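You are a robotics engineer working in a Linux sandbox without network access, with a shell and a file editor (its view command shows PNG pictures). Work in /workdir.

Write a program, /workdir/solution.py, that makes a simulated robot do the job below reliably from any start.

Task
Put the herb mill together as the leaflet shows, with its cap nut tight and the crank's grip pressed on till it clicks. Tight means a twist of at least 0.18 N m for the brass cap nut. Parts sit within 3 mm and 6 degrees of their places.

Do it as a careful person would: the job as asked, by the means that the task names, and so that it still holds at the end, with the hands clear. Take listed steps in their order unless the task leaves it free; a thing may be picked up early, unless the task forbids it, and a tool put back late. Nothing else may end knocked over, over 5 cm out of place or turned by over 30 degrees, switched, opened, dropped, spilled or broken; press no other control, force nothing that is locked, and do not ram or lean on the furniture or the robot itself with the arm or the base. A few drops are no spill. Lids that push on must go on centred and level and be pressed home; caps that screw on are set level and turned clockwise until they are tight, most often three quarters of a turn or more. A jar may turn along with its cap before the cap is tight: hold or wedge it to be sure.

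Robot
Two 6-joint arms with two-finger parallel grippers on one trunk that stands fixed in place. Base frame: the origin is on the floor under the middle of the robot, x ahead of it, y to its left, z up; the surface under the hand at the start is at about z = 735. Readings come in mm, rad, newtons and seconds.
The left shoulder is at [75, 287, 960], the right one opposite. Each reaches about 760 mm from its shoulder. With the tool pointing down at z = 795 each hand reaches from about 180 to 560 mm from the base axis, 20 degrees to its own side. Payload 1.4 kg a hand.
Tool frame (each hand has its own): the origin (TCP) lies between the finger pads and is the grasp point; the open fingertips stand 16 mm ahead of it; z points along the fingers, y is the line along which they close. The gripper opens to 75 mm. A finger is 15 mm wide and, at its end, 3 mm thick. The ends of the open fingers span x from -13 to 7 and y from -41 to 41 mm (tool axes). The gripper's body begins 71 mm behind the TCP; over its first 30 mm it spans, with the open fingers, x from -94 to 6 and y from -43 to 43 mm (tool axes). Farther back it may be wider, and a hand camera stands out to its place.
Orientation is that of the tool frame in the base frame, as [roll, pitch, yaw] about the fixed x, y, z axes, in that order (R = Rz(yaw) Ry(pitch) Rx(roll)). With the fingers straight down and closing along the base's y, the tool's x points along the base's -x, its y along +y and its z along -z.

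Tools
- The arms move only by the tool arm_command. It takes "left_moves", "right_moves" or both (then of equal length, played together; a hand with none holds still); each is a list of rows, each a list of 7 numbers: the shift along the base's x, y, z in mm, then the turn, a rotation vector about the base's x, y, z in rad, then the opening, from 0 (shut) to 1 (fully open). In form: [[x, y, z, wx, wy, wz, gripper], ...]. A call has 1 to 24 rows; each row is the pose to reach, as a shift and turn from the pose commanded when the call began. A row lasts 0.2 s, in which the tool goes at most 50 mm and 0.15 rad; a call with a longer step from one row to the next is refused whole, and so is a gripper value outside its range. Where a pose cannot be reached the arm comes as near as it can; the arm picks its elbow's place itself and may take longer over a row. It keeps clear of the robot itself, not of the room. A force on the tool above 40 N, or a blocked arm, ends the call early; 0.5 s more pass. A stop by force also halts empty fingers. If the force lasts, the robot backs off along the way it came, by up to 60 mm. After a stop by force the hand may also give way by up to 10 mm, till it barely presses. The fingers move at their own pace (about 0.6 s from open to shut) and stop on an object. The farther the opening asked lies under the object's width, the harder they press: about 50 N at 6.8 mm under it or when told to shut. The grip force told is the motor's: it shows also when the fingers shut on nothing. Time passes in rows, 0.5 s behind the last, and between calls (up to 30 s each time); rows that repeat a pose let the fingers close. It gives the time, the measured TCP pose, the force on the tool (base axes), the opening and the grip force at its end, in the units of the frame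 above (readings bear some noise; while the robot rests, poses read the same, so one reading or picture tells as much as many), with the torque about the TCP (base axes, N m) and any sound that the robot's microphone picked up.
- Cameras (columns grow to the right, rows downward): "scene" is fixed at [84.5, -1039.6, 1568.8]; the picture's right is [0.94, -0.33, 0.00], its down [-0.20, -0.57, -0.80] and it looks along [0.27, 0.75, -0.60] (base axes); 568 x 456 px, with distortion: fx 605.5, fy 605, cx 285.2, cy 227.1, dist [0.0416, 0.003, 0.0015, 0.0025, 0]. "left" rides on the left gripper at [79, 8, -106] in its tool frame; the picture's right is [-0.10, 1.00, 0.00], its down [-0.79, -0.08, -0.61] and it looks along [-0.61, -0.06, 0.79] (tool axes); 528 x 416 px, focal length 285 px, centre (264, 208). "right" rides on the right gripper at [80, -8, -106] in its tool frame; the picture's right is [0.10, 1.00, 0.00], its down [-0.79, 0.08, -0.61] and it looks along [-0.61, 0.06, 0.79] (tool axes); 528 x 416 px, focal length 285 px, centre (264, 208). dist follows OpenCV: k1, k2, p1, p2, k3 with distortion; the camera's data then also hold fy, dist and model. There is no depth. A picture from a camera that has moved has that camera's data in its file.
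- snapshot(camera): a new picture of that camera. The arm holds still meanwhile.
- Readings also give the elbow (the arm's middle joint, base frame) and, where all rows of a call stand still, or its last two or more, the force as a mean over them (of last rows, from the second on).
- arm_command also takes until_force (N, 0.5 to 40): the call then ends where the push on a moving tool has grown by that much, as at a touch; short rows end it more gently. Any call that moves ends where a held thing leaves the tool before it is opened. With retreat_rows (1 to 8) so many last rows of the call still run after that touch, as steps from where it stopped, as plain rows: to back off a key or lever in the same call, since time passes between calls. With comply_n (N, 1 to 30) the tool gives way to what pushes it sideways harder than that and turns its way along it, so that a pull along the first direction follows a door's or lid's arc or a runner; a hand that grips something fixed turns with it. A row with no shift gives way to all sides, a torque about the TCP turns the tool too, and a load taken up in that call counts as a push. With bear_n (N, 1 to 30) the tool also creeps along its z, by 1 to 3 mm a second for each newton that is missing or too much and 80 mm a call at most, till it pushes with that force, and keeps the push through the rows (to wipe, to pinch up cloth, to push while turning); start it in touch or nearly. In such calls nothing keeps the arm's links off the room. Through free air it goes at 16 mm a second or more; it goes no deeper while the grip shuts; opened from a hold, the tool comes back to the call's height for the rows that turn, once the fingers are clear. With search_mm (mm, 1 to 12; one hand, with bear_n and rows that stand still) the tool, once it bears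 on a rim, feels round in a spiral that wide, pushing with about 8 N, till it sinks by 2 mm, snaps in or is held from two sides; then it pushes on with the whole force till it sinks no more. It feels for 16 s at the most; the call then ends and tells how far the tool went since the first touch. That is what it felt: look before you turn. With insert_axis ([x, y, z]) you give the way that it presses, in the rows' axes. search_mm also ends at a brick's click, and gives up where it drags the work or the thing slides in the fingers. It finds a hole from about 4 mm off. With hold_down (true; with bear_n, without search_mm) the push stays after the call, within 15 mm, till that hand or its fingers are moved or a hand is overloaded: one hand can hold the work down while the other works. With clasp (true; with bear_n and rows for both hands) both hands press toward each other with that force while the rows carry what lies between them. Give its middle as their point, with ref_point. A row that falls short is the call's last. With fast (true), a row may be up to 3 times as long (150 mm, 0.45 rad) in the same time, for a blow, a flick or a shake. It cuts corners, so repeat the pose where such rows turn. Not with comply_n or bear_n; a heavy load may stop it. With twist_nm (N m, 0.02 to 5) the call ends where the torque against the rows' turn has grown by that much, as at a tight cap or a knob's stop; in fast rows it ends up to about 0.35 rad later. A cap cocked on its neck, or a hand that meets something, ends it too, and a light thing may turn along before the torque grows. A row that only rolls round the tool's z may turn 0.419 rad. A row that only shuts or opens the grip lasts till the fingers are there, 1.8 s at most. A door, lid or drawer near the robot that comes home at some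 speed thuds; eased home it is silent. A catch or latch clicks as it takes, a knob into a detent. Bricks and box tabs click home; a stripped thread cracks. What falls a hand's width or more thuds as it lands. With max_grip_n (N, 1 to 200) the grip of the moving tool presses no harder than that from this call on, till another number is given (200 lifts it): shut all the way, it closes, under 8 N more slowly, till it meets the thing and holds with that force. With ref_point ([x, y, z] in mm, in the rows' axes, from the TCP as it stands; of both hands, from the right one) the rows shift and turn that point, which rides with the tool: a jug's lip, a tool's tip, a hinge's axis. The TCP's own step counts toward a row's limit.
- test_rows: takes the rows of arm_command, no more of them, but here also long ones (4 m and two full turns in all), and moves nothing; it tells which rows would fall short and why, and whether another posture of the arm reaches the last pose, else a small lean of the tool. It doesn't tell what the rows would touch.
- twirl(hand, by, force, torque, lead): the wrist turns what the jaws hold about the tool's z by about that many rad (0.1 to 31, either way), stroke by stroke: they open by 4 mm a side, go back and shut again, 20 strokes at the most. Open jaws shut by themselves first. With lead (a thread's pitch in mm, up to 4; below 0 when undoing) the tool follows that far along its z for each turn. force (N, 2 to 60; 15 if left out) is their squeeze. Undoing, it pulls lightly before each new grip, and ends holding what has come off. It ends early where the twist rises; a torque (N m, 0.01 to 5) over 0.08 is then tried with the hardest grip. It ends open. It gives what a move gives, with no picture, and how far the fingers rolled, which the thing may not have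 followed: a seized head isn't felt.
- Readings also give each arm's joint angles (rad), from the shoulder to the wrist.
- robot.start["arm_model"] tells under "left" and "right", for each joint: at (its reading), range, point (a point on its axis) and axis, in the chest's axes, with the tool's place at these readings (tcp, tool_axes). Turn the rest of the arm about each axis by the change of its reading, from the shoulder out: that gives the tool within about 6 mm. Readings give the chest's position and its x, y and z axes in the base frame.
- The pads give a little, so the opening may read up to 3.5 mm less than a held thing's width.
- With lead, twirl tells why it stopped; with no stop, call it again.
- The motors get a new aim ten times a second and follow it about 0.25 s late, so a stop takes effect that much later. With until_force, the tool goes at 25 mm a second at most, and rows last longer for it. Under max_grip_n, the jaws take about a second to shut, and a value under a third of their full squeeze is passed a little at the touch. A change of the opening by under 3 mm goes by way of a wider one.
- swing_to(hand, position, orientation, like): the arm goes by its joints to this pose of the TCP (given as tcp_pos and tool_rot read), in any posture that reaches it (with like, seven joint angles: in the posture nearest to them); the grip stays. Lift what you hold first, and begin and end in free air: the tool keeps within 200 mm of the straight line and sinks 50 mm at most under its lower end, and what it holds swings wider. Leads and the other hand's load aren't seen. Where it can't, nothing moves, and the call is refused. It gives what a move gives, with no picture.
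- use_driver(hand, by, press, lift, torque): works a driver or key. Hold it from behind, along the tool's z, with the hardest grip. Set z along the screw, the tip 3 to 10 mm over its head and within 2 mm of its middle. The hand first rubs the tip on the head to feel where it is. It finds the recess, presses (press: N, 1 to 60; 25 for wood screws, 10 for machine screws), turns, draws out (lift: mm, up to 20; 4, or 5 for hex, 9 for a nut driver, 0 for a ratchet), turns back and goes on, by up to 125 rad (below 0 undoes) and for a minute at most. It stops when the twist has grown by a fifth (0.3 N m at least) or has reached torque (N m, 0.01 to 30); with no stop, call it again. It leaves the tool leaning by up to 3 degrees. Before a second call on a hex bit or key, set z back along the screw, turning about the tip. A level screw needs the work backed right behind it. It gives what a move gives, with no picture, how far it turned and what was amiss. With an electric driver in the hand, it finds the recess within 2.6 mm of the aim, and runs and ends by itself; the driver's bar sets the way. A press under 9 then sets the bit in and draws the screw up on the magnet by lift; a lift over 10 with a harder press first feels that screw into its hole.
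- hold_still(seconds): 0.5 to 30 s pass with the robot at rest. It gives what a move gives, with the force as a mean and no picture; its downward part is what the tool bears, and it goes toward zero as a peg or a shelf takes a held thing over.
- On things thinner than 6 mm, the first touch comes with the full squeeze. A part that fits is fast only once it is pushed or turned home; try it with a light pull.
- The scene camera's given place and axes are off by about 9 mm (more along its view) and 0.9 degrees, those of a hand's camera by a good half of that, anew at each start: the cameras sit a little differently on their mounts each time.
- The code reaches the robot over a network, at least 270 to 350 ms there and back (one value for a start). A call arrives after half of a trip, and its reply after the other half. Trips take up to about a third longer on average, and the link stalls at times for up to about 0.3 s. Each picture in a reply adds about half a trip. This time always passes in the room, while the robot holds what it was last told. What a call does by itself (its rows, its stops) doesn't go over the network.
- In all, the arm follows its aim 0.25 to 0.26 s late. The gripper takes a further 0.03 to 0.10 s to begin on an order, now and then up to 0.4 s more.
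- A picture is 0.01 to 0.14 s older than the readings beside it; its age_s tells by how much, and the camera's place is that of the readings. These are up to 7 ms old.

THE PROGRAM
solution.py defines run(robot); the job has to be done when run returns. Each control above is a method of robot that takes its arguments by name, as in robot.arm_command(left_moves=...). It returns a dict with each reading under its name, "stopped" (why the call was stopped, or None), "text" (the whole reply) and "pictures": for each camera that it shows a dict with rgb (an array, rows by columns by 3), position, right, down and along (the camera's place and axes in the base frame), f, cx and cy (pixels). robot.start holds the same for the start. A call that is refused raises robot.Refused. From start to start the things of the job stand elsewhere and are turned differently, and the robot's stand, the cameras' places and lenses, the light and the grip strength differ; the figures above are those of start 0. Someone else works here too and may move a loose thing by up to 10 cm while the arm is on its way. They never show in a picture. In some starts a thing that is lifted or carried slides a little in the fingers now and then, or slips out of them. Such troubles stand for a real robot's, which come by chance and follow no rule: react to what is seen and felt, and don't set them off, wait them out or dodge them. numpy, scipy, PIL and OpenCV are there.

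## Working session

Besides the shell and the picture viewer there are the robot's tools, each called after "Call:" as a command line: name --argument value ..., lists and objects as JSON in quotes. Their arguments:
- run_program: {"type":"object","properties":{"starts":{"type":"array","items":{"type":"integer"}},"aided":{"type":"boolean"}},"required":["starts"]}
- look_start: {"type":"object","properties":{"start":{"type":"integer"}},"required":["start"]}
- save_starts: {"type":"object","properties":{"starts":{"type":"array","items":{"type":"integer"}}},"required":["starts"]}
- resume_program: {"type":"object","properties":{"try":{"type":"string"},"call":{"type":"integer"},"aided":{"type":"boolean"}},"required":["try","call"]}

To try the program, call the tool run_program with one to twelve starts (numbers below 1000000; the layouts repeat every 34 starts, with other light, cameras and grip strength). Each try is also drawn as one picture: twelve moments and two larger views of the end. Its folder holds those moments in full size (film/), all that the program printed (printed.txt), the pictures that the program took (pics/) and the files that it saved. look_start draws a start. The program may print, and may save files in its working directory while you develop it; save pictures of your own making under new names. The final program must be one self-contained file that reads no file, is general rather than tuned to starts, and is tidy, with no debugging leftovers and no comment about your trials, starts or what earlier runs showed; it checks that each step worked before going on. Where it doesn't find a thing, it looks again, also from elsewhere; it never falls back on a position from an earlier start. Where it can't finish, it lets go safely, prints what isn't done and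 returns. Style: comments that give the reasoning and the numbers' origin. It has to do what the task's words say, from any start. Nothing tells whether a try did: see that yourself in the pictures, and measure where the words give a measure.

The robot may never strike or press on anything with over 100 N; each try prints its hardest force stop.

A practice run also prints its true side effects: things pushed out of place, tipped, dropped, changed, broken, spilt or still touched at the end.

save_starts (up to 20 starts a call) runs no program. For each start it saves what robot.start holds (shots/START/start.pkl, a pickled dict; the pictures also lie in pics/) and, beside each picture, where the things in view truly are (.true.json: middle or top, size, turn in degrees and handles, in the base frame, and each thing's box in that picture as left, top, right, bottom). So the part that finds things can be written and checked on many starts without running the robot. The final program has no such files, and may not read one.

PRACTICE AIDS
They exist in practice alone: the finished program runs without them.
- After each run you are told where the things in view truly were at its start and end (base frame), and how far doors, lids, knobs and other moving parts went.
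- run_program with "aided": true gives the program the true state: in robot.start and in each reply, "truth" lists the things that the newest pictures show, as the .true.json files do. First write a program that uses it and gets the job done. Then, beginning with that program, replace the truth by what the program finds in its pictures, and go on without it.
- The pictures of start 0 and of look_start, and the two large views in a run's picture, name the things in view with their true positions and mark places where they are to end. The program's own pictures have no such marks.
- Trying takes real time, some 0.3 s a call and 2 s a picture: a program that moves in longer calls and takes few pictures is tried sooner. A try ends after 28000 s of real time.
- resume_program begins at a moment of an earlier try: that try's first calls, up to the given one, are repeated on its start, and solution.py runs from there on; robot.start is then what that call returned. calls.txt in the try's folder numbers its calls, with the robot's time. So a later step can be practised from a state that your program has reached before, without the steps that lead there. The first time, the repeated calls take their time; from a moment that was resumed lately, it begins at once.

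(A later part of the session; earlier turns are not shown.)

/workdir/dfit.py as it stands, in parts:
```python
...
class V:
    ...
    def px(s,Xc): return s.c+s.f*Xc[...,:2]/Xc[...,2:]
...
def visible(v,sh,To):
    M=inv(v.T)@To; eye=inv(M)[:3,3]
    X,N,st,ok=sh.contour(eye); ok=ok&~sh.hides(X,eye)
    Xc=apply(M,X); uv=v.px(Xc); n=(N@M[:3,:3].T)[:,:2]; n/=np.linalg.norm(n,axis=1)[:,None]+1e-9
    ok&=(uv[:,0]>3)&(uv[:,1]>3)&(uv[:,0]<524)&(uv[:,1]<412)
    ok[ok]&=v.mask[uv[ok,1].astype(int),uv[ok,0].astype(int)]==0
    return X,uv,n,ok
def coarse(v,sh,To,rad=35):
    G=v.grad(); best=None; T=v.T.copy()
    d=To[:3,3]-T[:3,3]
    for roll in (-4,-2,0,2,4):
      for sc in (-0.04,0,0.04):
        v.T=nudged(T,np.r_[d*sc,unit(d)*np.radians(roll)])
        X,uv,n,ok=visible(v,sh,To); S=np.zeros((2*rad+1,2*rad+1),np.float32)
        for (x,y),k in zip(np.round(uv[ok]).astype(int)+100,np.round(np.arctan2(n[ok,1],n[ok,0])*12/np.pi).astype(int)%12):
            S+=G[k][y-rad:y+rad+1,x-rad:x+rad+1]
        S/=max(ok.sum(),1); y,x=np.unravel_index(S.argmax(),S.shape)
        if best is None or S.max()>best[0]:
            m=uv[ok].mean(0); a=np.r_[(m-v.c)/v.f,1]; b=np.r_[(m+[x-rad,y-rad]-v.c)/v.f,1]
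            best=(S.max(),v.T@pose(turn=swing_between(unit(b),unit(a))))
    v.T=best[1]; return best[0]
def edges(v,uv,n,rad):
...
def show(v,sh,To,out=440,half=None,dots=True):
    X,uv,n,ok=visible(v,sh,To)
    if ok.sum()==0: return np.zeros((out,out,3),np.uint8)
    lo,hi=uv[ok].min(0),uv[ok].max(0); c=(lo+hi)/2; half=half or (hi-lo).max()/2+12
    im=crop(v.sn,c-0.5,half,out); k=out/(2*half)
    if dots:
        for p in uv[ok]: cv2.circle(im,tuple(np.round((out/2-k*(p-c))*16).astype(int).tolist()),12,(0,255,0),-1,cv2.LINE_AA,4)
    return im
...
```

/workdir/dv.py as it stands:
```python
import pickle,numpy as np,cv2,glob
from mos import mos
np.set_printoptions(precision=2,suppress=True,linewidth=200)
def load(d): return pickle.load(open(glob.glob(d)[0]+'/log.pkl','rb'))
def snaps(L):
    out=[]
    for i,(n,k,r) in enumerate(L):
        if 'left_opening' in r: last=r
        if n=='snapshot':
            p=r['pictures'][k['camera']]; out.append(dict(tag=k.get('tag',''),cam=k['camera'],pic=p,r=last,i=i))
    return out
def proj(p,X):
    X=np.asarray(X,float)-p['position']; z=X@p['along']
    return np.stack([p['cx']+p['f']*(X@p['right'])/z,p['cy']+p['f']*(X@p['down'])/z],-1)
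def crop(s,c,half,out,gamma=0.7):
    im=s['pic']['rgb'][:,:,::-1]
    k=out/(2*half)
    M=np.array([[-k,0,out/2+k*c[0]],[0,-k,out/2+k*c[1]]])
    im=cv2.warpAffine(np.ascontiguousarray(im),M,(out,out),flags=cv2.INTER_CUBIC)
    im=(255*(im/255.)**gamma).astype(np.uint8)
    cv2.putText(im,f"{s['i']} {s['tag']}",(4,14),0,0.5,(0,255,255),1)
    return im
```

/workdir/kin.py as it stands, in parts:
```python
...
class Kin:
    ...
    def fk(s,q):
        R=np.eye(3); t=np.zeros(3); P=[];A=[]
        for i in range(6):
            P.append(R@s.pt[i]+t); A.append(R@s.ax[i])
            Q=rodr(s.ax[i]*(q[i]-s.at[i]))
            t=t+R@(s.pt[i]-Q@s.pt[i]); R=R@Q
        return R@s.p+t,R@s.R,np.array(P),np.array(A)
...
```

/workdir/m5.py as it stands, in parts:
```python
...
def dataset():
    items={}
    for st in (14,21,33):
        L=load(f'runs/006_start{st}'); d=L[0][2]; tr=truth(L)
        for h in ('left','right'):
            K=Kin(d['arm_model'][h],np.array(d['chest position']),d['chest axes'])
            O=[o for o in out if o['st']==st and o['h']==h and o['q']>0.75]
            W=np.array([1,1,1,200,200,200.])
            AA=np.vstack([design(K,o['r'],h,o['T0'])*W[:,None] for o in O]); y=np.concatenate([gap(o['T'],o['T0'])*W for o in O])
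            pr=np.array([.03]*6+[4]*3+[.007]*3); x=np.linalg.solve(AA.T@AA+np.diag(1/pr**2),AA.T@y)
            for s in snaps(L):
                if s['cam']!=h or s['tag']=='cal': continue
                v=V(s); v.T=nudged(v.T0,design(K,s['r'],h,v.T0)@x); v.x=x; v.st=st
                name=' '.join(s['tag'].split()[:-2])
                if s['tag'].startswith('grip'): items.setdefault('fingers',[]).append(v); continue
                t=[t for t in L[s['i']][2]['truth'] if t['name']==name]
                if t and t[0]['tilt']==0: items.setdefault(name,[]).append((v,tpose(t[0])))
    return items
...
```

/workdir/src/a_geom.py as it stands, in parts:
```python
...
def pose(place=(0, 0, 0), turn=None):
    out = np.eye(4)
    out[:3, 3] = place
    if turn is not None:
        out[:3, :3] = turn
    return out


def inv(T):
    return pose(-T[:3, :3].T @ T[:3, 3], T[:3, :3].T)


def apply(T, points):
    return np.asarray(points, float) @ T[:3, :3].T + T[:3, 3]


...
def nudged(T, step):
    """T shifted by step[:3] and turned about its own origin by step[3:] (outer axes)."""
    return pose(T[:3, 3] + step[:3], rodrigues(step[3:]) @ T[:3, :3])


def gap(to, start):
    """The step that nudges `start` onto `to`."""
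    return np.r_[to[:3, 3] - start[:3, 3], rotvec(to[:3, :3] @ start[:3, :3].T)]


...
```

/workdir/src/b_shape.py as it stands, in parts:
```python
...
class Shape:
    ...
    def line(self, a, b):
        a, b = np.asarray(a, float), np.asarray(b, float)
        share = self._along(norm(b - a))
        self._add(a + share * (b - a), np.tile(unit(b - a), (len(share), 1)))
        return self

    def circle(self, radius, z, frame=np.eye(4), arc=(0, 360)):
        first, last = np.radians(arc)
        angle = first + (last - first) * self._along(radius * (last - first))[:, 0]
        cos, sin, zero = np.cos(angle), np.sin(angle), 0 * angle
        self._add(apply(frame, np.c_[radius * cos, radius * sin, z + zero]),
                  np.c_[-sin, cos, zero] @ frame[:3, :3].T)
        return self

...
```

View /workdir/v/a.png

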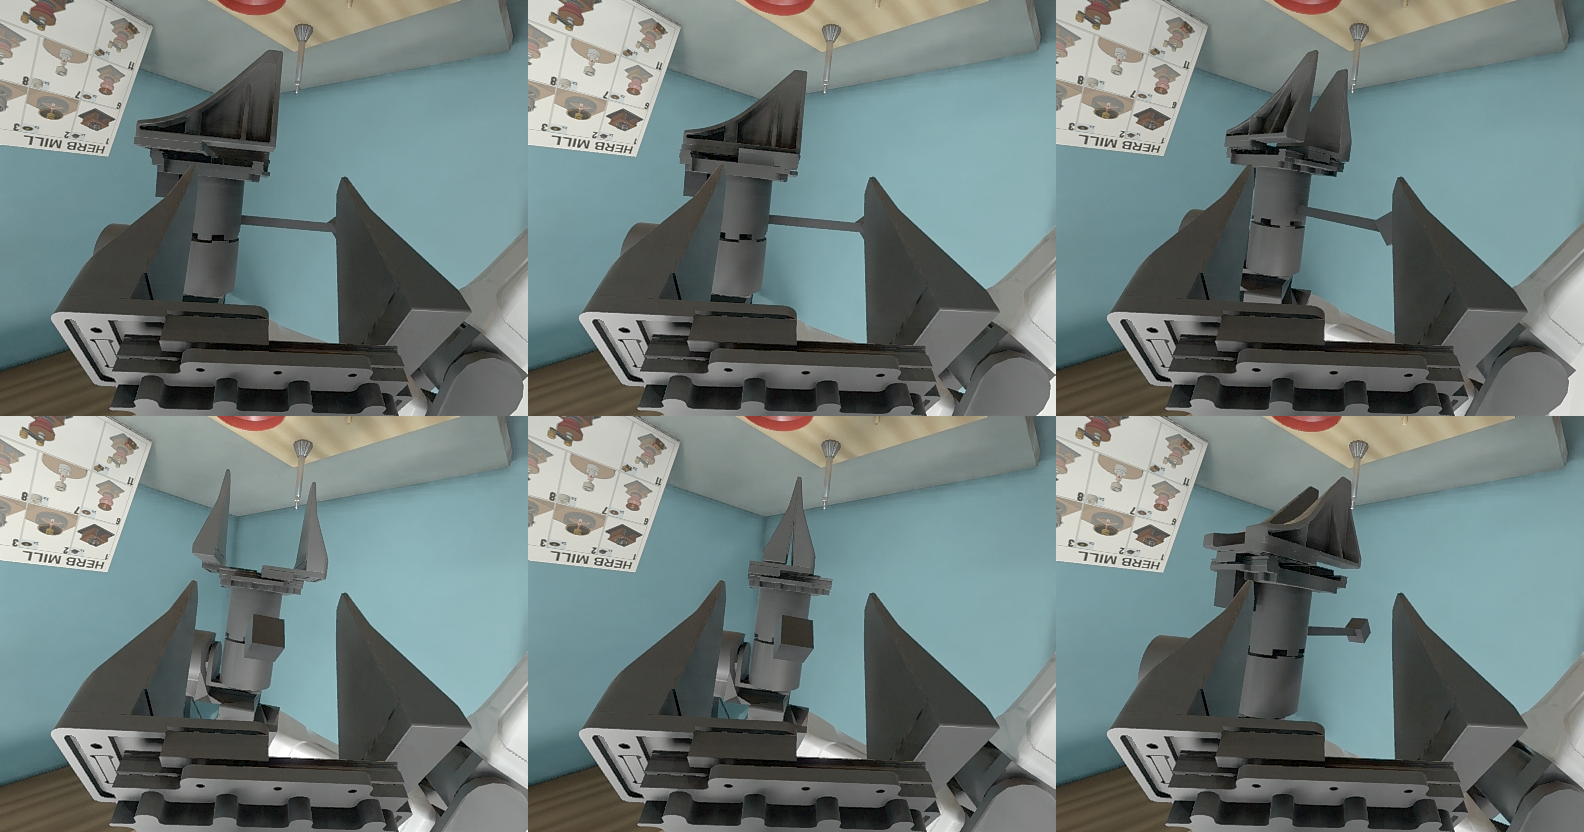

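```bash
cd /workdir; export OPENBLAS_NUM_THREADS=1; cat > f1.py <<'E'
from dfit import *
L=load('runs/006_start21'); S=[s for s in snaps(L) if s['tag'].startswith('grip')]
ims=[]
def tool(s):
    h=s['cam']; return pose(s['r'][h+'_tcp_pos'],Rotation.from_euler('xyz',s['r'][h+'_tool_rot']).as_matrix())
for s in (S[4],S[1],S[3],S[9]):
    v=V(s); M=inv(v.T)@tool(s); o=s['r'][s['cam']+'_opening']; print(s['cam'],o,inv(M).round(3))
    im=(255*(s['pic']['rgb'][150:350,30:490,::-1]/255.)**0.55).astype(np.uint8); im=cv2.resize(im,None,fx=2,fy=2,interpolation=cv2.INTER_CUBIC)
    for sg in (-1,1):
        for P in ([7,0,16],[-3,0,16],[7,0,0],[7,0,-30],[7,0,-58],[7,22,-58],[-13,0,0],[-45,0,-35],[-94,0,-58]):
            u=(v.px(apply(M,[P[0],sg*(P[1]+o/2),P[2]]))-[30,150])*2
            cv2.circle(im,tuple(int(a) for a in u),2,(0,255,0),-1)
    ims.append(im)
mos(ims,'v/a.png',2)
E
python3 f1.py
```

```text
left 74.9 [[  -0.1    -0.79   -0.61   79.54]
 [   0.99   -0.08   -0.06    6.94]
 [  -0.     -0.61    0.79 -105.59]
 [   0.      0.      0.      1.  ]]
left 38.0 [[  -0.1    -0.79   -0.61   79.65]
 [   0.99   -0.08   -0.06    6.94]
 [  -0.     -0.61    0.79 -105.63]
 [   0.      0.      0.      1.  ]]
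left 0.0 [[  -0.1    -0.79   -0.61   79.55]
 [   0.99   -0.08   -0.06    7.1 ]
 [   0.     -0.61    0.79 -105.68]
 [   0.      0.      0.      1.  ]]
right 74.9 [[   0.1    -0.79   -0.61   79.63]
 [   0.99    0.07    0.06   -5.89]
 [  -0.     -0.61    0.79 -106.97]
 [   0.      0.      0.      1.  ]]
```

View /workdir/v/a.png

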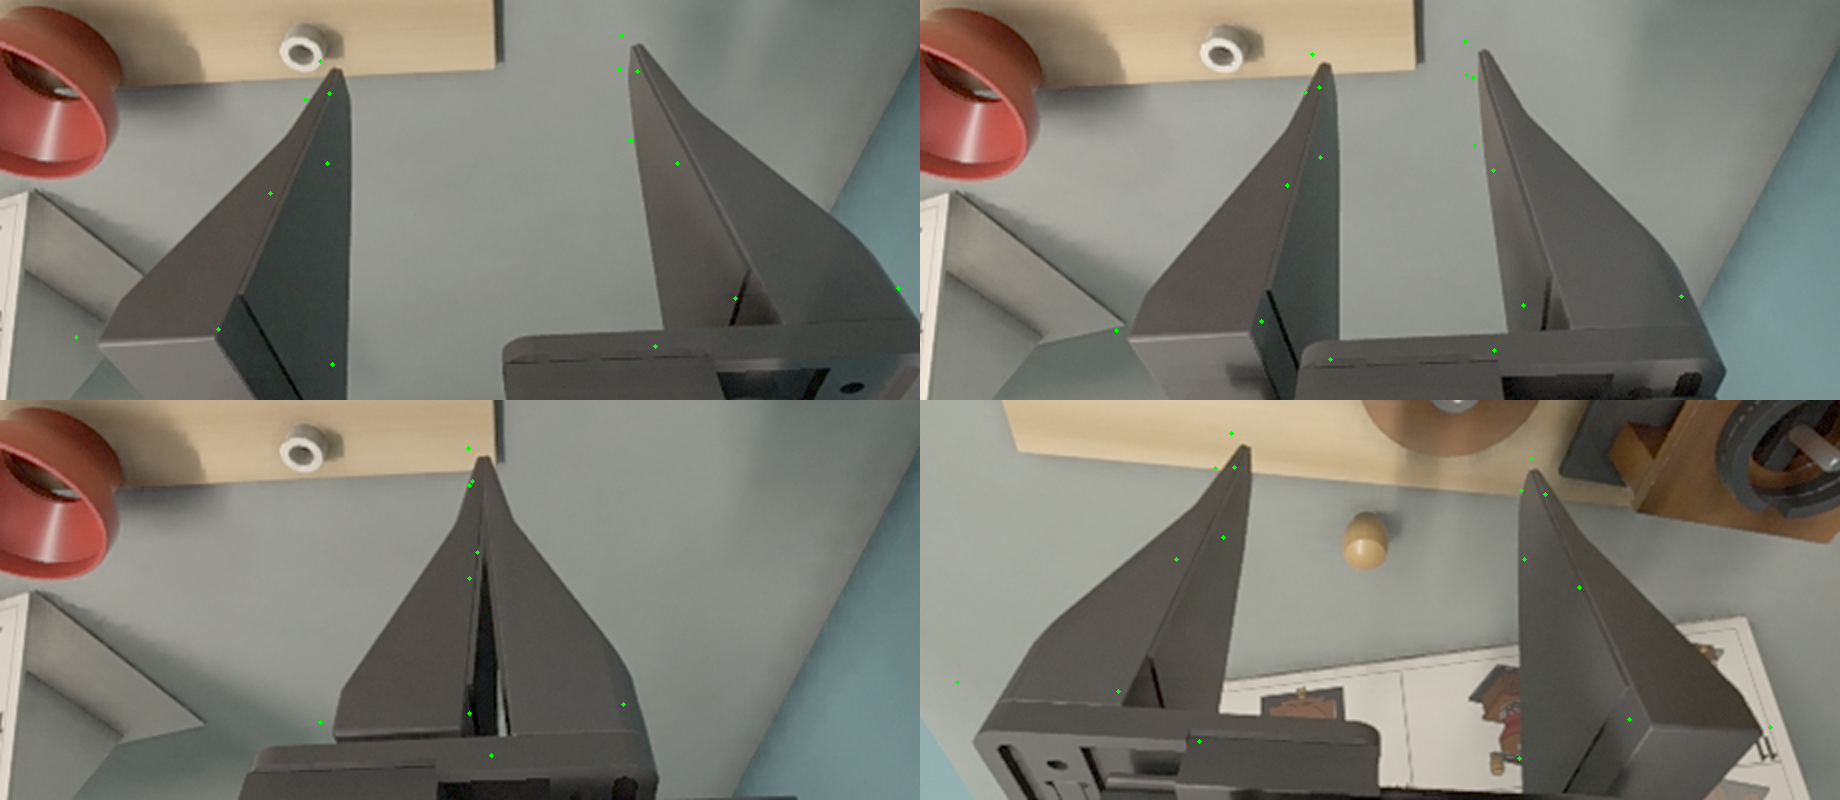

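```bash
cd /workdir; export OPENBLAS_NUM_THREADS=1; cat > f2.py <<'E'
from dfit import *
def tool(r,h): return pose(r[h+'_tcp_pos'],Rotation.from_euler('xyz',r[h+'_tool_rot']).as_matrix())
G=[]
for st in (14,21,33):
    L=load(f'runs/006_start{st}')
    for h in ('left','right'):
        G.append([s for s in snaps(L) if s['tag'].startswith('grip') and s['cam']==h])
for st in range(40):
    d=pickle.load(open(f'shots/{st}/start.pkl','rb'))
    for h in ('left','right'): G.append([dict(tag=f's{st}',cam=h,pic=d['pictures'][h],r=d,i=0)])
def fingers(d,o):
    d=SimpleNamespace(**d); s=Shape(1.5); s._along=lambda l:(np.arange(14)[:,None]+0.5)/14
    for sg in (-1,1):
        f=lambda x,y,z:[x,sg*(y+o/2),z]
        s.line(f(d.xa,d.ya,d.za),f(d.xb,d.yb,d.zb)).line(f(d.xb,d.yb,d.zb),f(d.xc,d.yc,d.zc))
        s.line(f(d.xa,0,d.za),f(d.xa,d.ya,d.za))
        if o>50: s.line(f(d.xd,0,d.zd),f(d.xe,d.ye,d.ze)).line(f(d.xa,0,d.za),f(d.xd,0,d.zd))
        if o<5: s.line(f(d.xb,d.yg,-15),f(d.xc,d.yf,-42))
    return s
D=dict(xa=3,ya=2,za=15,xb=6,yb=6,zb=-6,xc=6,yc=20,zc=-45,xd=-12,zd=2,xe=-50,ye=1,ze=-38,yf=2.5,yg=0.5)
groups=[]
for g in G:
    vs=[V(s) for s in g]; h=g[0]['cam']
    for v in vs: v.mask[:]=0; v.o=v.sn['r'][h+'_opening']; v.T0=inv(tool(v.sn['r'],h))@v.T0; v.T=v.T0.copy()
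    v=vs[-1]; coarse(v,fingers(D,v.o),np.eye(4),30)
    c=inv(v.T)[:3,3]; T=pose(-v.T0[:3,:3]@c,v.T0[:3,:3])
    groups.append(dict(vs=vs,T0=v.T0,T=T,h=h))
free=list(D); D0=dict(D)
for it,rad in enumerate((6,6,5,5,4,4,3,3,2,2,2,1.5,1.5,1.5)):
    nd=len(free); H=np.eye(nd)/(5**2 if it>1 else 1e-4); b=np.array([D0[k]-D[k] for k in free])/25; back=[]; qs=[]
    for g in groups:
        Hc=np.diag([1/3.5**2]*3+[1/0.006**2]*3); bc=Hc@gap(g['T0'],g['T']); C=np.zeros((6,nd))
        for v in g['vs']:
            v.T=g['T']; sh=fingers(D,v.o); M=inv(v.T); eye=v.T[:3,3]
            X,uv,n,ok=visible(v,sh,np.eye(4)); r,w=edges(v,uv,n,rad); w=w/(1+(r/(0.3*rad))**2)*ok
            Xc=apply(M,X); gw=(np.c_[n,-(n*Xc[:,:2]).sum(1)/Xc[:,2]]*v.f/Xc[:,2:])@M[:3,:3]
            J=-np.c_[gw,np.cross(X-eye,gw)]
            Jd=np.array([((fingers({**D,k:D[k]+1e-4},v.o).points-X)*gw).sum(1)*1e4 for k in free]).T
            Hc+=(J.T*w)@J; bc+=(J.T*w)@r; C+=(J.T*w)@Jd; H+=(Jd.T*w)@Jd; b+=(Jd.T*w)@r
            qs.append(np.mean((np.abs(r)<0.6)&(w>0.05))); v.q=qs[-1]
        Hi=np.linalg.inv(Hc); H-=C.T@Hi@C; b-=C.T@Hi@bc; back.append((g,Hi,bc,C))
    dd=np.linalg.solve(H,b)
    for k,x in zip(free,dd): D[k]+=x
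    for g,Hi,bc,C in back: g['T']=nudged(g['T'],Hi@(bc-C@dd))
    print(rad,np.round(np.percentile(qs,[10,50,90]),2),{k:round(float(x),1) for k,x in D.items()})
E=np.array([gap(g['T'],g['T0']) for g in groups]); E[:,3:]*=57.3
print(np.median(E[0::2],0),np.median(E[1::2],0),E.std(0)); print(E[:6])
for h in (0,1): print(np.mean([g['T0'] for g in groups[h::2]],0), np.std([g['T'][:3,3] for g in groups[h::2]],0), np.std([g['T0'][:3,3] for g in groups[h::2]],0))
vs=[v for g in groups for v in g['vs']]
mos([show(v,fingers(D,v.o),np.eye(4),440) for v in vs[3:5]+vs[8:10]+sorted(vs,key=lambda v:v.q)[:4]],'v/a.png',4)
E
python3 f2.py
```

```text
6 [0.14 0.25 0.35] {'xa': 3.1, 'ya': 2.1, 'za': 15.0, 'xb': 6.0, 'yb': 6.0, 'zb': -6.0, 'xc': 6.0, 'yc': 20.0, 'zc': -45.0, 'xd': -12.0, 'zd': 2.0, 'xe': -50.0, 'ye': 1.1, 'ze': -38.0, 'yf': 2.5, 'yg': 0.5}
6 [0.19 0.33 0.44] {'xa': 3.1, 'ya': 2.2, 'za': 15.0, 'xb': 5.9, 'yb': 5.9, 'zb': -6.0, 'xc': 5.9, 'yc': 19.9, 'zc': -45.0, 'xd': -12.0, 'zd': 2.0, 'xe': -50.0, 'ye': 1.2, 'ze': -38.0, 'yf': 2.5, 'yg': 0.5}
5 [0.26 0.39 0.48] {'xa': 3.9, 'ya': 2.9, 'za': 17.8, 'xb': 7.9, 'yb': 7.6, 'zb': -15.0, 'xc': 6.0, 'yc': 20.6, 'zc': -44.8, 'xd': -9.9, 'zd': 11.8, 'xe': -51.4, 'ye': 1.8, 'ze': -36.6, 'yf': 2.3, 'yg': 0.3}
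5 [0.34 0.62 0.7 ] {'xa': 4.5, 'ya': 2.9, 'za': 17.0, 'xb': 7.1, 'yb': 6.8, 'zb': -13.1, 'xc': 6.7, 'yc': 21.3, 'zc': -47.6, 'xd': -9.8, 'zd': 13.0, 'xe': -51.0, 'ye': 1.8, 'ze': -37.1, 'yf': 1.8, 'yg': 0.2}
4 [0.36 0.86 0.94] {'xa': 4.8, 'ya': 2.9, 'za': 16.7, 'xb': 6.7, 'yb': 6.8, 'zb': -12.7, 'xc': 7.0, 'yc': 20.1, 'zc': -45.2, 'xd': -9.5, 'zd': 13.5, 'xe': -50.8, 'ye': 1.8, 'ze': -37.3, 'yf': 1.4, 'yg': 0.3}
4 [0.38 0.92 0.97] {'xa': 4.9, 'ya': 2.9, 'za': 16.5, 'xb': 6.6, 'yb': 6.8, 'zb': -12.6, 'xc': 7.0, 'yc': 20.1, 'zc': -45.4, 'xd': -9.2, 'zd': 13.9, 'xe': -50.7, 'ye': 1.7, 'ze': -37.4, 'yf': 1.2, 'yg': 0.2}
3 [0.44 0.92 0.97] {'xa': 5.0, 'ya': 2.9, 'za': 16.4, 'xb': 6.5, 'yb': 6.9, 'zb': -12.5, 'xc': 6.9, 'yc': 20.2, 'zc': -45.3, 'xd': -9.0, 'zd': 14.2, 'xe': -50.7, 'ye': 1.7, 'ze': -37.4, 'yf': 1.2, 'yg': 0.1}
3 [0.48 0.93 0.98] {'xa': 5.0, 'ya': 2.8, 'za': 16.3, 'xb': 6.5, 'yb': 6.9, 'zb': -12.4, 'xc': 6.9, 'yc': 20.2, 'zc': -45.3, 'xd': -8.8, 'zd': 14.4, 'xe': -50.7, 'ye': 1.7, 'ze': -37.4, 'yf': 1.3, 'yg': 0.0}
2 [0.58 0.93 0.98] {'xa': 5.1, 'ya': 2.8, 'za': 16.3, 'xb': 6.2, 'yb': 7.0, 'zb': -12.1, 'xc': 6.7, 'yc': 20.4, 'zc': -45.1, 'xd': -8.7, 'zd': 14.6, 'xe': -50.9, 'ye': 1.8, 'ze': -37.2, 'yf': 1.3, 'yg': -0.0}
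2 [0.71 0.94 0.99] {'xa': 5.1, 'ya': 2.8, 'za': 16.3, 'xb': 6.0, 'yb': 7.1, 'zb': -11.8, 'xc': 6.4, 'yc': 20.7, 'zc': -45.1, 'xd': -8.6, 'zd': 14.7, 'xe': -51.1, 'ye': 1.8, 'ze': -37.1, 'yf': 1.3, 'yg': -0.0}
2 [0.81 0.94 0.99] {'xa': 5.1, 'ya': 2.8, 'za': 16.2, 'xb': 5.8, 'yb': 7.3, 'zb': -11.5, 'xc': 6.1, 'yc': 21.0, 'zc': -45.0, 'xd': -8.5, 'zd': 14.8, 'xe': -51.4, 'ye': 1.9, 'ze': -36.9, 'yf': 1.3, 'yg': -0.0}
1.5 [0.81 0.94 0.99] {'xa': 5.1, 'ya': 2.8, 'za': 16.2, 'xb': 5.6, 'yb': 7.4, 'zb': -11.2, 'xc': 5.8, 'yc': 21.3, 'zc': -44.7, 'xd': -8.5, 'zd': 14.8, 'xe': -51.6, 'ye': 2.0, 'ze': -36.6, 'yf': 1.4, 'yg': -0.0}
1.5 [0.81 0.94 0.99] {'xa': 5.2, 'ya': 2.8, 'za': 16.2, 'xb': 5.5, 'yb': 7.5, 'zb': -11.1, 'xc': 5.7, 'yc': 21.3, 'zc': -44.6, 'xd': -8.5, 'zd': 14.9, 'xe': -51.7, 'ye': 2.0, 'ze': -36.6, 'yf': 1.4, 'yg': -0.0}
1.5 [0.81 0.94 0.99] {'xa': 5.2, 'ya': 2.8, 'za': 16.2, 'xb': 5.5, 'yb': 7.5, 'zb': -11.1, 'xc': 5.7, 'yc': 21.3, 'zc': -44.6, 'xd': -8.5, 'zd': 14.9, 'xe': -51.7, 'ye': 2.0, 'ze': -36.5, 'yf': 1.4, 'yg': -0.0}
[ 1.17 -0.58 -0.63  0.05  0.03 -0.03] [-0.78 -1.06  0.27 -0.06 -0.03 -0.  ] [4.52 3.49 4.53 0.24 0.21 0.18]
[[ 2.62 -8.46 -1.13 -0.15  0.58 -0.13]
 [ 3.27  3.64 -2.78  0.14  0.   -0.32]
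 [ 3.79 -1.36 -3.94  0.88 -0.08  0.03]
 [ 6.93 -3.43 -6.94 -0.12 -0.34 -0.2 ]
 [ 6.08 -1.83 -0.16  0.23  0.03  0.29]
 [-0.61 -2.78 -4.69 -0.39 -0.41  0.14]]
[[  -0.1    -0.79   -0.61   79.35]
 [   1.     -0.08   -0.06    7.84]
 [  -0.     -0.61    0.79 -105.71]
 [   0.      0.      0.      1.  ]] [4.42 3.73 4.21] [0.64 0.61 0.33]
[[   0.1    -0.79   -0.61   79.71]
 [   1.      0.08    0.06   -7.93]
 [  -0.     -0.61    0.79 -106.73]
 [   0.      0.      0.      1.  ]] [4.46 2.61 4.87] [1.13 1.36 0.26]
```

View /workdir/v/a.png

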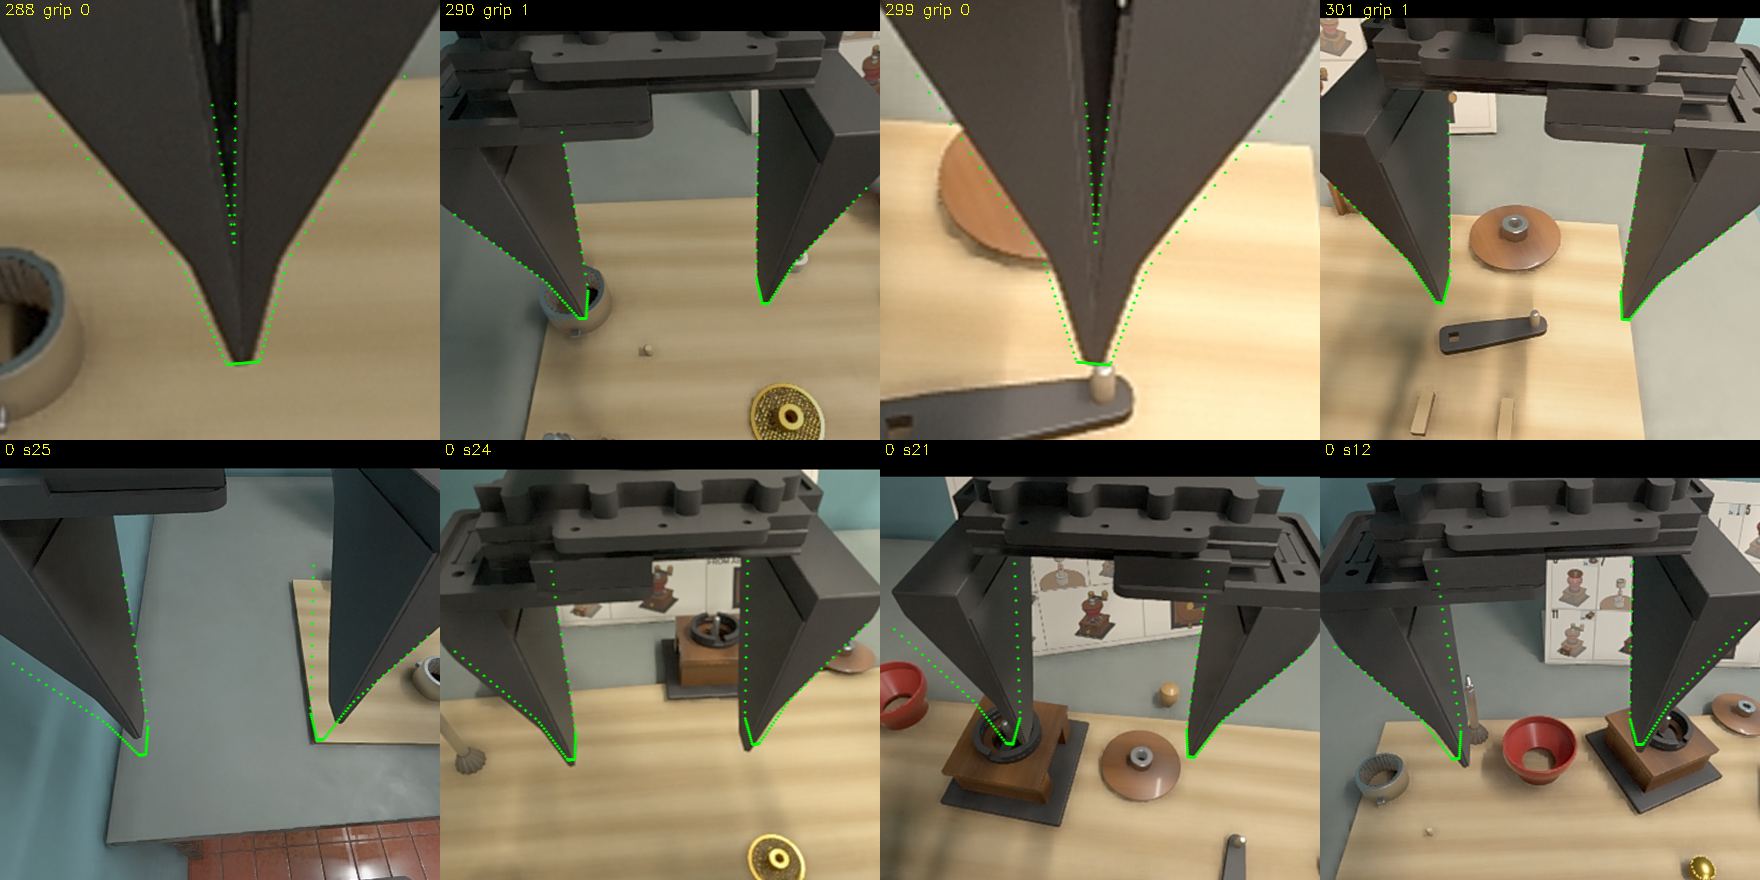

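```bash
cd /workdir; export OPENBLAS_NUM_THREADS=1; python3 - <<'E'
s=open('dfit.py').read()
s=s.replace("def coarse(v,sh,To,rad=35):","def coarse(v,sh,To,rad=35,rolls=(-4,-2,0,2,4),scs=(-0.04,0,0.04)):").replace("for roll in (-4,-2,0,2,4):","for roll in rolls:").replace("for sc in (-0.04,0,0.04):","for sc in scs:")
open('dfit.py','w').write(s)
s=open('f2.py').read()
s=s.replace("np.eye(4),30)","np.eye(4),35,(0,),np.arange(-0.1,0.101,0.01))")
s=s.replace("sg*(y+o/2)","sg*(y+o/2*(1+d.k/50))").replace("f(d.xa,0,d.za)","f(d.xa,d.y0,d.za)").replace("f(d.xd,0,d.zd)","f(d.xd,d.y0,d.zd)")
s=s.replace("D=dict(xa=3,ya=2,za=15,xb=6,yb=6,zb=-6,xc=6,yc=20,zc=-45,xd=-12,zd=2,xe=-50,ye=1,ze=-38,yf=2.5,yg=0.5)","D=dict(xa=5,ya=2.2,za=16.2,xb=5.5,yb=6.6,zb=-11.1,xc=5.7,yc=20.3,zc=-44.6,xd=-8.5,zd=14.9,xe=-51.7,ye=1.5,ze=-36.5,yf=1.4,yg=0.3,k=1,y0=-0.3)")
s=s.replace("(6,6,5,5,4,4,3,3,2,2,2,1.5,1.5,1.5)","(5,5,4,4,4,3,3,3,3,2,2,2,1.5,1.5,1.5)").replace("    print(rad,","    if it%4==2: print(rad,")
open('f2.py','w').write(s)
E
python3 f2.py
```

```text
4 [0.56 0.91 0.97] {'xa': 11.6, 'ya': 2.0, 'za': 5.4, 'xb': 12.2, 'yb': 6.1, 'zb': -19.5, 'xc': 12.3, 'yc': 17.0, 'zc': -46.1, 'xd': -0.6, 'zd': 4.4, 'xe': -42.0, 'ye': 1.4, 'ze': -44.7, 'yf': 0.9, 'yg': -0.2, 'k': -3.9, 'y0': -0.5}
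3 [0.55 0.93 0.97] {'xa': 11.6, 'ya': 2.1, 'za': 5.6, 'xb': 12.2, 'yb': 6.2, 'zb': -19.6, 'xc': 12.4, 'yc': 17.1, 'zc': -46.1, 'xd': -0.7, 'zd': 4.5, 'xe': -41.8, 'ye': 1.4, 'ze': -44.8, 'yf': 0.8, 'yg': -0.1, 'k': -3.9, 'y0': -0.4}
2 [0.74 0.93 0.98] {'xa': 11.6, 'ya': 2.3, 'za': 5.5, 'xb': 12.2, 'yb': 6.4, 'zb': -19.6, 'xc': 12.3, 'yc': 17.2, 'zc': -46.0, 'xd': -0.8, 'zd': 4.5, 'xe': -41.7, 'ye': 1.6, 'ze': -44.8, 'yf': 0.8, 'yg': -0.2, 'k': -4.2, 'y0': -0.3}
1.5 [0.86 0.94 0.99] {'xa': 11.7, 'ya': 2.6, 'za': 5.4, 'xb': 12.1, 'yb': 6.8, 'zb': -19.5, 'xc': 12.3, 'yc': 17.6, 'zc': -45.8, 'xd': -0.7, 'zd': 4.4, 'xe': -41.6, 'ye': 2.0, 'ze': -44.9, 'yf': 0.9, 'yg': -0.3, 'k': -4.7, 'y0': 0.1}
[ 0.76 -0.32 -0.18  0.03  0.03 -0.01] [-1.05 -0.35  0.7  -0.04 -0.05 -0.03] [4.19 3.19 4.44 0.23 0.2  0.18]
[[ 2.09 -8.52 -0.58 -0.16  0.58 -0.13]
 [ 2.62  4.24 -1.94  0.15 -0.01 -0.32]
 [ 3.09 -1.93 -3.19  0.85 -0.07  0.02]
 [ 5.92 -2.54 -5.79 -0.11 -0.31 -0.19]
 [ 5.26 -2.46  0.3   0.21  0.03  0.27]
 [-1.05 -1.67 -3.78 -0.37 -0.38  0.16]]
[[  -0.1    -0.79   -0.61   79.35]
 [   1.     -0.08   -0.06    7.84]
 [  -0.     -0.61    0.79 -105.71]
 [   0.      0.      0.      1.  ]] [4.04 3.33 4.33] [0.64 0.61 0.33]
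[[   0.1    -0.79   -0.61   79.71]
 [   1.      0.08    0.06   -7.93]
 [  -0.     -0.61    0.79 -106.73]
 [   0.      0.      0.      1.  ]] [4.15 2.34 4.51] [1.13 1.36 0.26]
```

View /workdir/v/a.png

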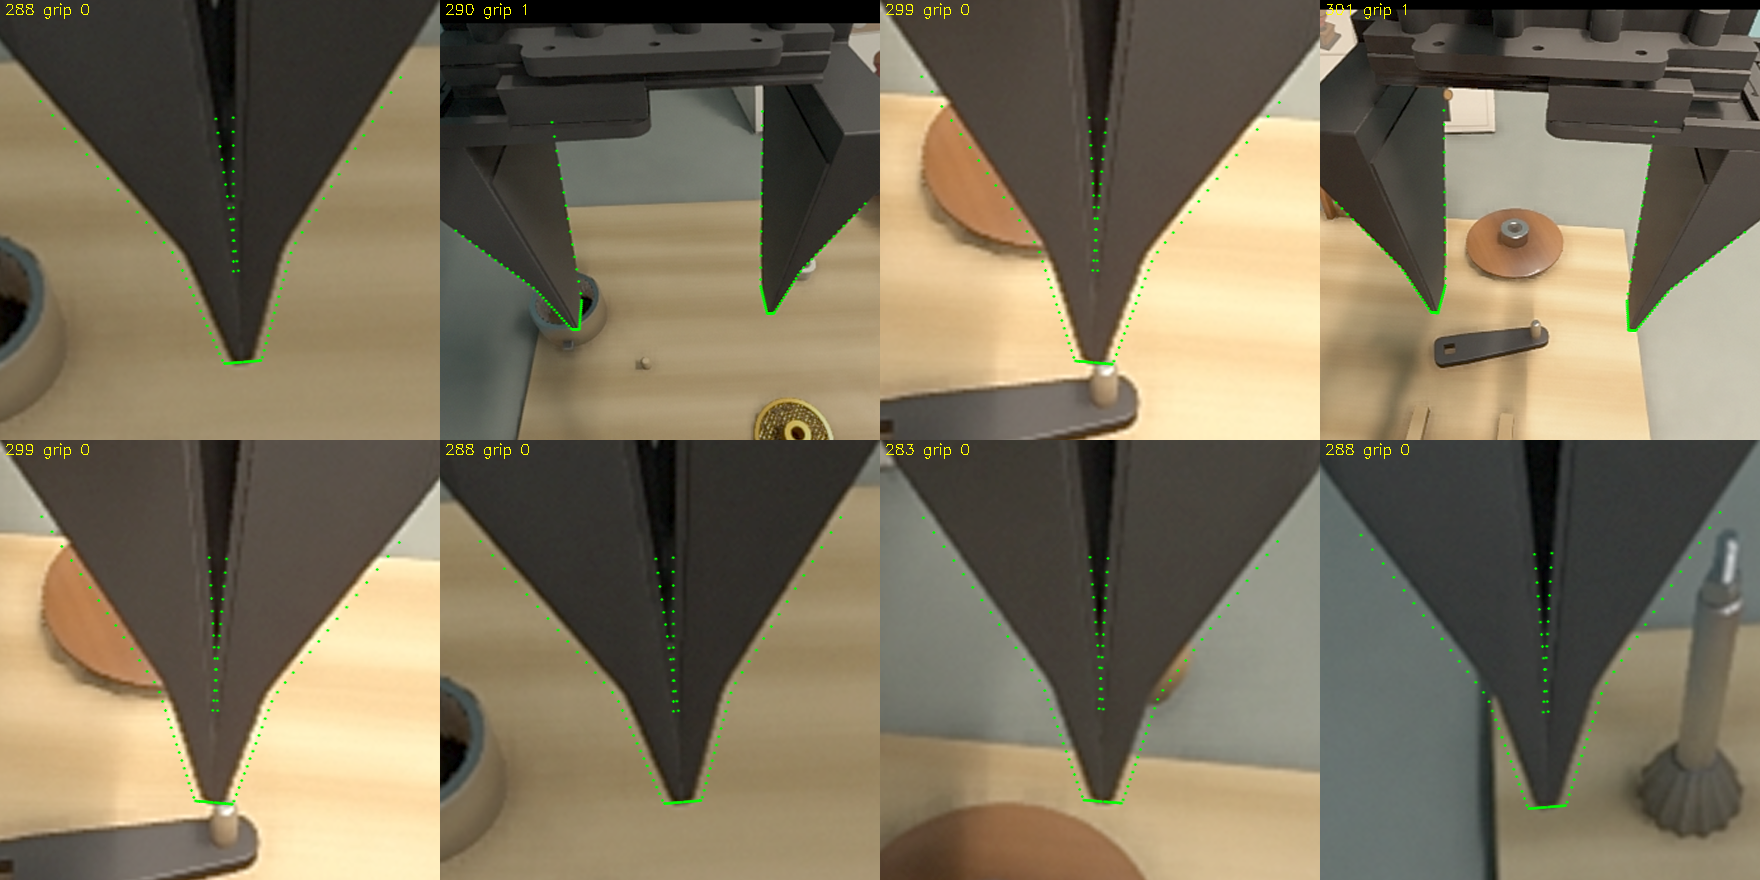

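```bash
cd /workdir; export OPENBLAS_NUM_THREADS=1; python3 - <<'E'
s=open('f2.py').read()
s=s.replace("and s['cam']==h]","and s['cam']==h and s['tag']!='grip 0']").replace("k=1,y0=-0.3","k=0,y0=0").replace("free=list(D);","free=[k for k in D if k not in ('k','y0','yf','yg')];")
s=s.replace("ya=2.2","ya=2.8").replace("yb=6.6","yb=7.4").replace("yc=20.3","yc=21.3")
open('f2.py','w').write(s)
E
python3 f2.py
```

```text
4 [0.83 0.93 0.98] {'xa': 5.1, 'ya': 2.8, 'za': 16.4, 'xb': 5.5, 'yb': 7.4, 'zb': -11.0, 'xc': 5.6, 'yc': 21.4, 'zc': -44.6, 'xd': -8.4, 'zd': 15.1, 'xe': -51.9, 'ye': 2.0, 'ze': -36.3, 'yf': 1.4, 'yg': 0.3, 'k': 0.0, 'y0': 0.0}
3 [0.89 0.95 0.99] {'xa': 5.1, 'ya': 2.8, 'za': 16.4, 'xb': 5.4, 'yb': 7.4, 'zb': -10.9, 'xc': 5.6, 'yc': 21.4, 'zc': -44.6, 'xd': -8.4, 'zd': 15.2, 'xe': -52.0, 'ye': 2.1, 'ze': -36.2, 'yf': 1.4, 'yg': 0.3, 'k': 0.0, 'y0': 0.0}
2 [0.89 0.94 1.  ] {'xa': 5.1, 'ya': 2.8, 'za': 16.4, 'xb': 5.4, 'yb': 7.4, 'zb': -10.9, 'xc': 5.6, 'yc': 21.4, 'zc': -44.6, 'xd': -8.5, 'zd': 15.3, 'xe': -51.9, 'ye': 2.0, 'ze': -36.3, 'yf': 1.4, 'yg': 0.3, 'k': 0.0, 'y0': 0.0}
1.5 [0.89 0.94 0.99] {'xa': 5.1, 'ya': 2.8, 'za': 16.4, 'xb': 5.4, 'yb': 7.4, 'zb': -10.9, 'xc': 5.6, 'yc': 21.4, 'zc': -44.6, 'xd': -8.5, 'zd': 15.3, 'xe': -51.8, 'ye': 2.0, 'ze': -36.4, 'yf': 1.4, 'yg': 0.3, 'k': 0.0, 'y0': 0.0}
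[ 1.03  0.43 -0.39  0.04  0.03 -0.03] [-0.75 -1.05  0.45 -0.05 -0.04 -0.01] [4.6  3.41 4.87 0.24 0.21 0.17]
[[ 2.44 -8.44 -0.82 -0.15  0.6  -0.12]
 [ 3.08  3.72 -2.48  0.16  0.03 -0.3 ]
 [ 3.64 -1.53 -3.64  0.84 -0.08 -0.03]
 [ 6.79 -3.34 -6.64 -0.1  -0.34 -0.17]
 [ 5.93 -1.99  0.14  0.2   0.03  0.23]
 [-0.75 -2.7  -4.43 -0.37 -0.4   0.16]]
[[  -0.1    -0.79   -0.61   79.35]
 [   1.     -0.08   -0.06    7.84]
 [  -0.     -0.61    0.79 -105.71]
 [   0.      0.      0.      1.  ]] [4.44 3.65 4.73] [0.64 0.61 0.33]
[[   0.1    -0.79   -0.61   79.71]
 [   1.      0.08    0.06   -7.93]
 [  -0.     -0.61    0.79 -106.73]
 [   0.      0.      0.      1.  ]] [4.58 2.57 4.95] [1.13 1.36 0.26]
```

```bash
cd /workdir; export OPENBLAS_NUM_THREADS=1; python3 - <<'E'
from kin import *
np.set_printoptions(precision=3,suppress=True,linewidth=200)
for s in (26,3):
    d=pickle.load(open(f'shots/{s}/start.pkl','rb'))
    print(d['chest position'],d['chest axes'])
    for h in ('left','right'):
        K=Kin(d['arm_model'][h],np.array(d['chest position']),d['chest axes'])
        p,R,P,A=K.fk(np.zeros(6)); print(h,p,R.ravel()); print(np.c_[P,A,K.rng,K.at])
print(d['text']); print({k:v for k,v in d['pictures']['left'].items() if k!='rgb'})
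print([ (pickle.load(open(f'shots/{s}/start.pkl','rb'))['chest position']) for s in range(0,40,4)])
E
```

```text
[0.0, 0.1, 960.0] [[1.0, -0.0004, 0.0], [0.0004, 1.0, 0.0], [0.0, 0.0, 1.0]]
left [  63.976  133.755 1542.886] [ 1. -0. -0. -0. -0. -1.  0.  1. -0.]
[[  60.12   300.076  919.1      0.       0.      -1.      -2.583    3.019    0.568]
 [  80.092  299.997  960.       0.       1.       0.      -1.536    2.059    0.313]
 [  80.118  300.093 1223.971    0.       1.      -0.       0.035    3.054    1.445]
 [  20.074  300.029 1468.926    0.       1.       0.      -1.536    1.536    1.378]
 [ -19.485  300.121 1542.92    -1.       0.      -0.       0.035    3.107    1.57 ]
 [  20.013  264.8   1542.871    0.       1.       0.      -2.059    2.059    0.564]]
right [  63.991 -133.674 1543.063] [ 1. -0.  0. -0.  0.  1. -0. -1.  0.]
[[  59.88  -299.924  919.1      0.       0.       1.      -2.583    3.019    0.507]
 [  79.888 -299.953  960.       0.       1.       0.      -1.536    2.059    0.21 ]
 [  79.835 -299.89  1224.006    0.       1.       0.       0.035    3.054    1.579]
 [  19.894 -299.884 1469.081    0.       1.       0.      -1.536    1.536    1.348]
 [ -19.603 -299.9   1543.04     1.      -0.      -0.       0.035    3.107    1.563]
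 [  19.977 -264.673 1543.031    0.       1.       0.      -2.059    2.059    0.504]]
[-0.1, 0.0, 960.0] [[1.0, -0.0004, 0.0], [0.0004, 1.0, 0.0], [0.0, 0.0, 1.0]]
left [  64.011  133.662 1542.992] [ 1.  0. -0. -0. -0. -1. -0.  1. -0.]
[[  60.02   299.976  919.1      0.       0.      -1.      -2.583    3.019    0.807]
 [  80.037  299.899  960.       0.       1.       0.      -1.536    2.059    0.368]
 [  80.054  299.942 1224.006    0.       1.       0.       0.035    3.054    1.367]
 [  20.091  299.945 1469.004    0.       1.       0.      -1.536    1.536    1.394]
 [ -19.412  299.973 1543.02    -1.       0.       0.       0.035    3.107    1.576]
 [  20.07   264.656 1543.004    0.       1.       0.      -2.059    2.059    0.8  ]]
right [  63.856 -133.806 1542.943] [ 1.     0.     0.001 -0.001 -0.     1.     0.    -1.     0.   ]
[[  59.78  -300.024  919.1      0.       0.       1.      -2.583    3.019   -0.829]
 [  79.738 -300.017  960.       0.       1.       0.      -1.536    2.059    0.062]
 [  79.762 -300.018 1224.002    0.       1.       0.       0.035    3.054    1.754]
 [  19.806 -299.946 1469.024    0.       1.       0.      -1.536    1.536    1.317]
 [ -19.717 -300.023 1542.993    1.      -0.001    0.       0.035    3.107    1.583]
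 [  19.824 -264.808 1542.994    0.001    1.       0.      -2.059    2.059   -0.824]]
t: 0.0
left_tcp_pos: [272.4, 34.0, 984.6]
left_tool_rot: [-3.136, 0.013, 3.135]
left_force: [-0.6, 1.1, 0.1]
left_moment: [0.01, 0.0, 0.0]
left_opening: 75.1
left_gripper_force: 0.1
left_joint angles: [0.806, 0.368, 0.0, 1.367, 1.395, 1.576, 0.799]
left_elbow: [142.2, 215.1, 1205.7]
right_tcp_pos: [210.7, -515.5, 982.3]
right_tool_rot: [-3.126, -0.002, 3.136]
right_force: [-0.3, -0.2, -0.5]
right_moment: [-0.02, -0.02, 0.01]
right_opening: 74.8
right_gripper_force: 0.0
right_joint angles: [-0.829, 0.061, 0.0, 1.754, 1.318, 1.583, -0.824]
right_elbow: [86.4, -326.8, 1223.6]
chest position: [-0.1, 0.0, 960.0]
chest axes: [[1.0, -0.0004, 0.0], [0.0004, 1.0, 0.0], [0.0, 0.0, 1.0]]
{'position': array([ 191.9,   42.2, 1089.4]), 'right': array([ 0.105,  0.995, -0.005]), 'down': array([ 0.78 , -0.079,  0.621]), 'along': array([ 0.617, -0.069, -0.784]), 'f': 285.0, 'cx': 264.0, 'cy': 208.0, 'age_s': 0.093}
[[-0.1, -0.1, 959.9], [0.0, -0.1, 959.9], [0.0, -0.2, 959.9], [0.2, -0.0, 959.9], [0.1, -0.1, 959.9], [-0.0, 0.0, 960.0], [0.1, -0.0, 959.9], [0.2, -0.1, 960.1], [0.0, -0.1, 960.0], [0.1, -0.2, 960.1]]
```

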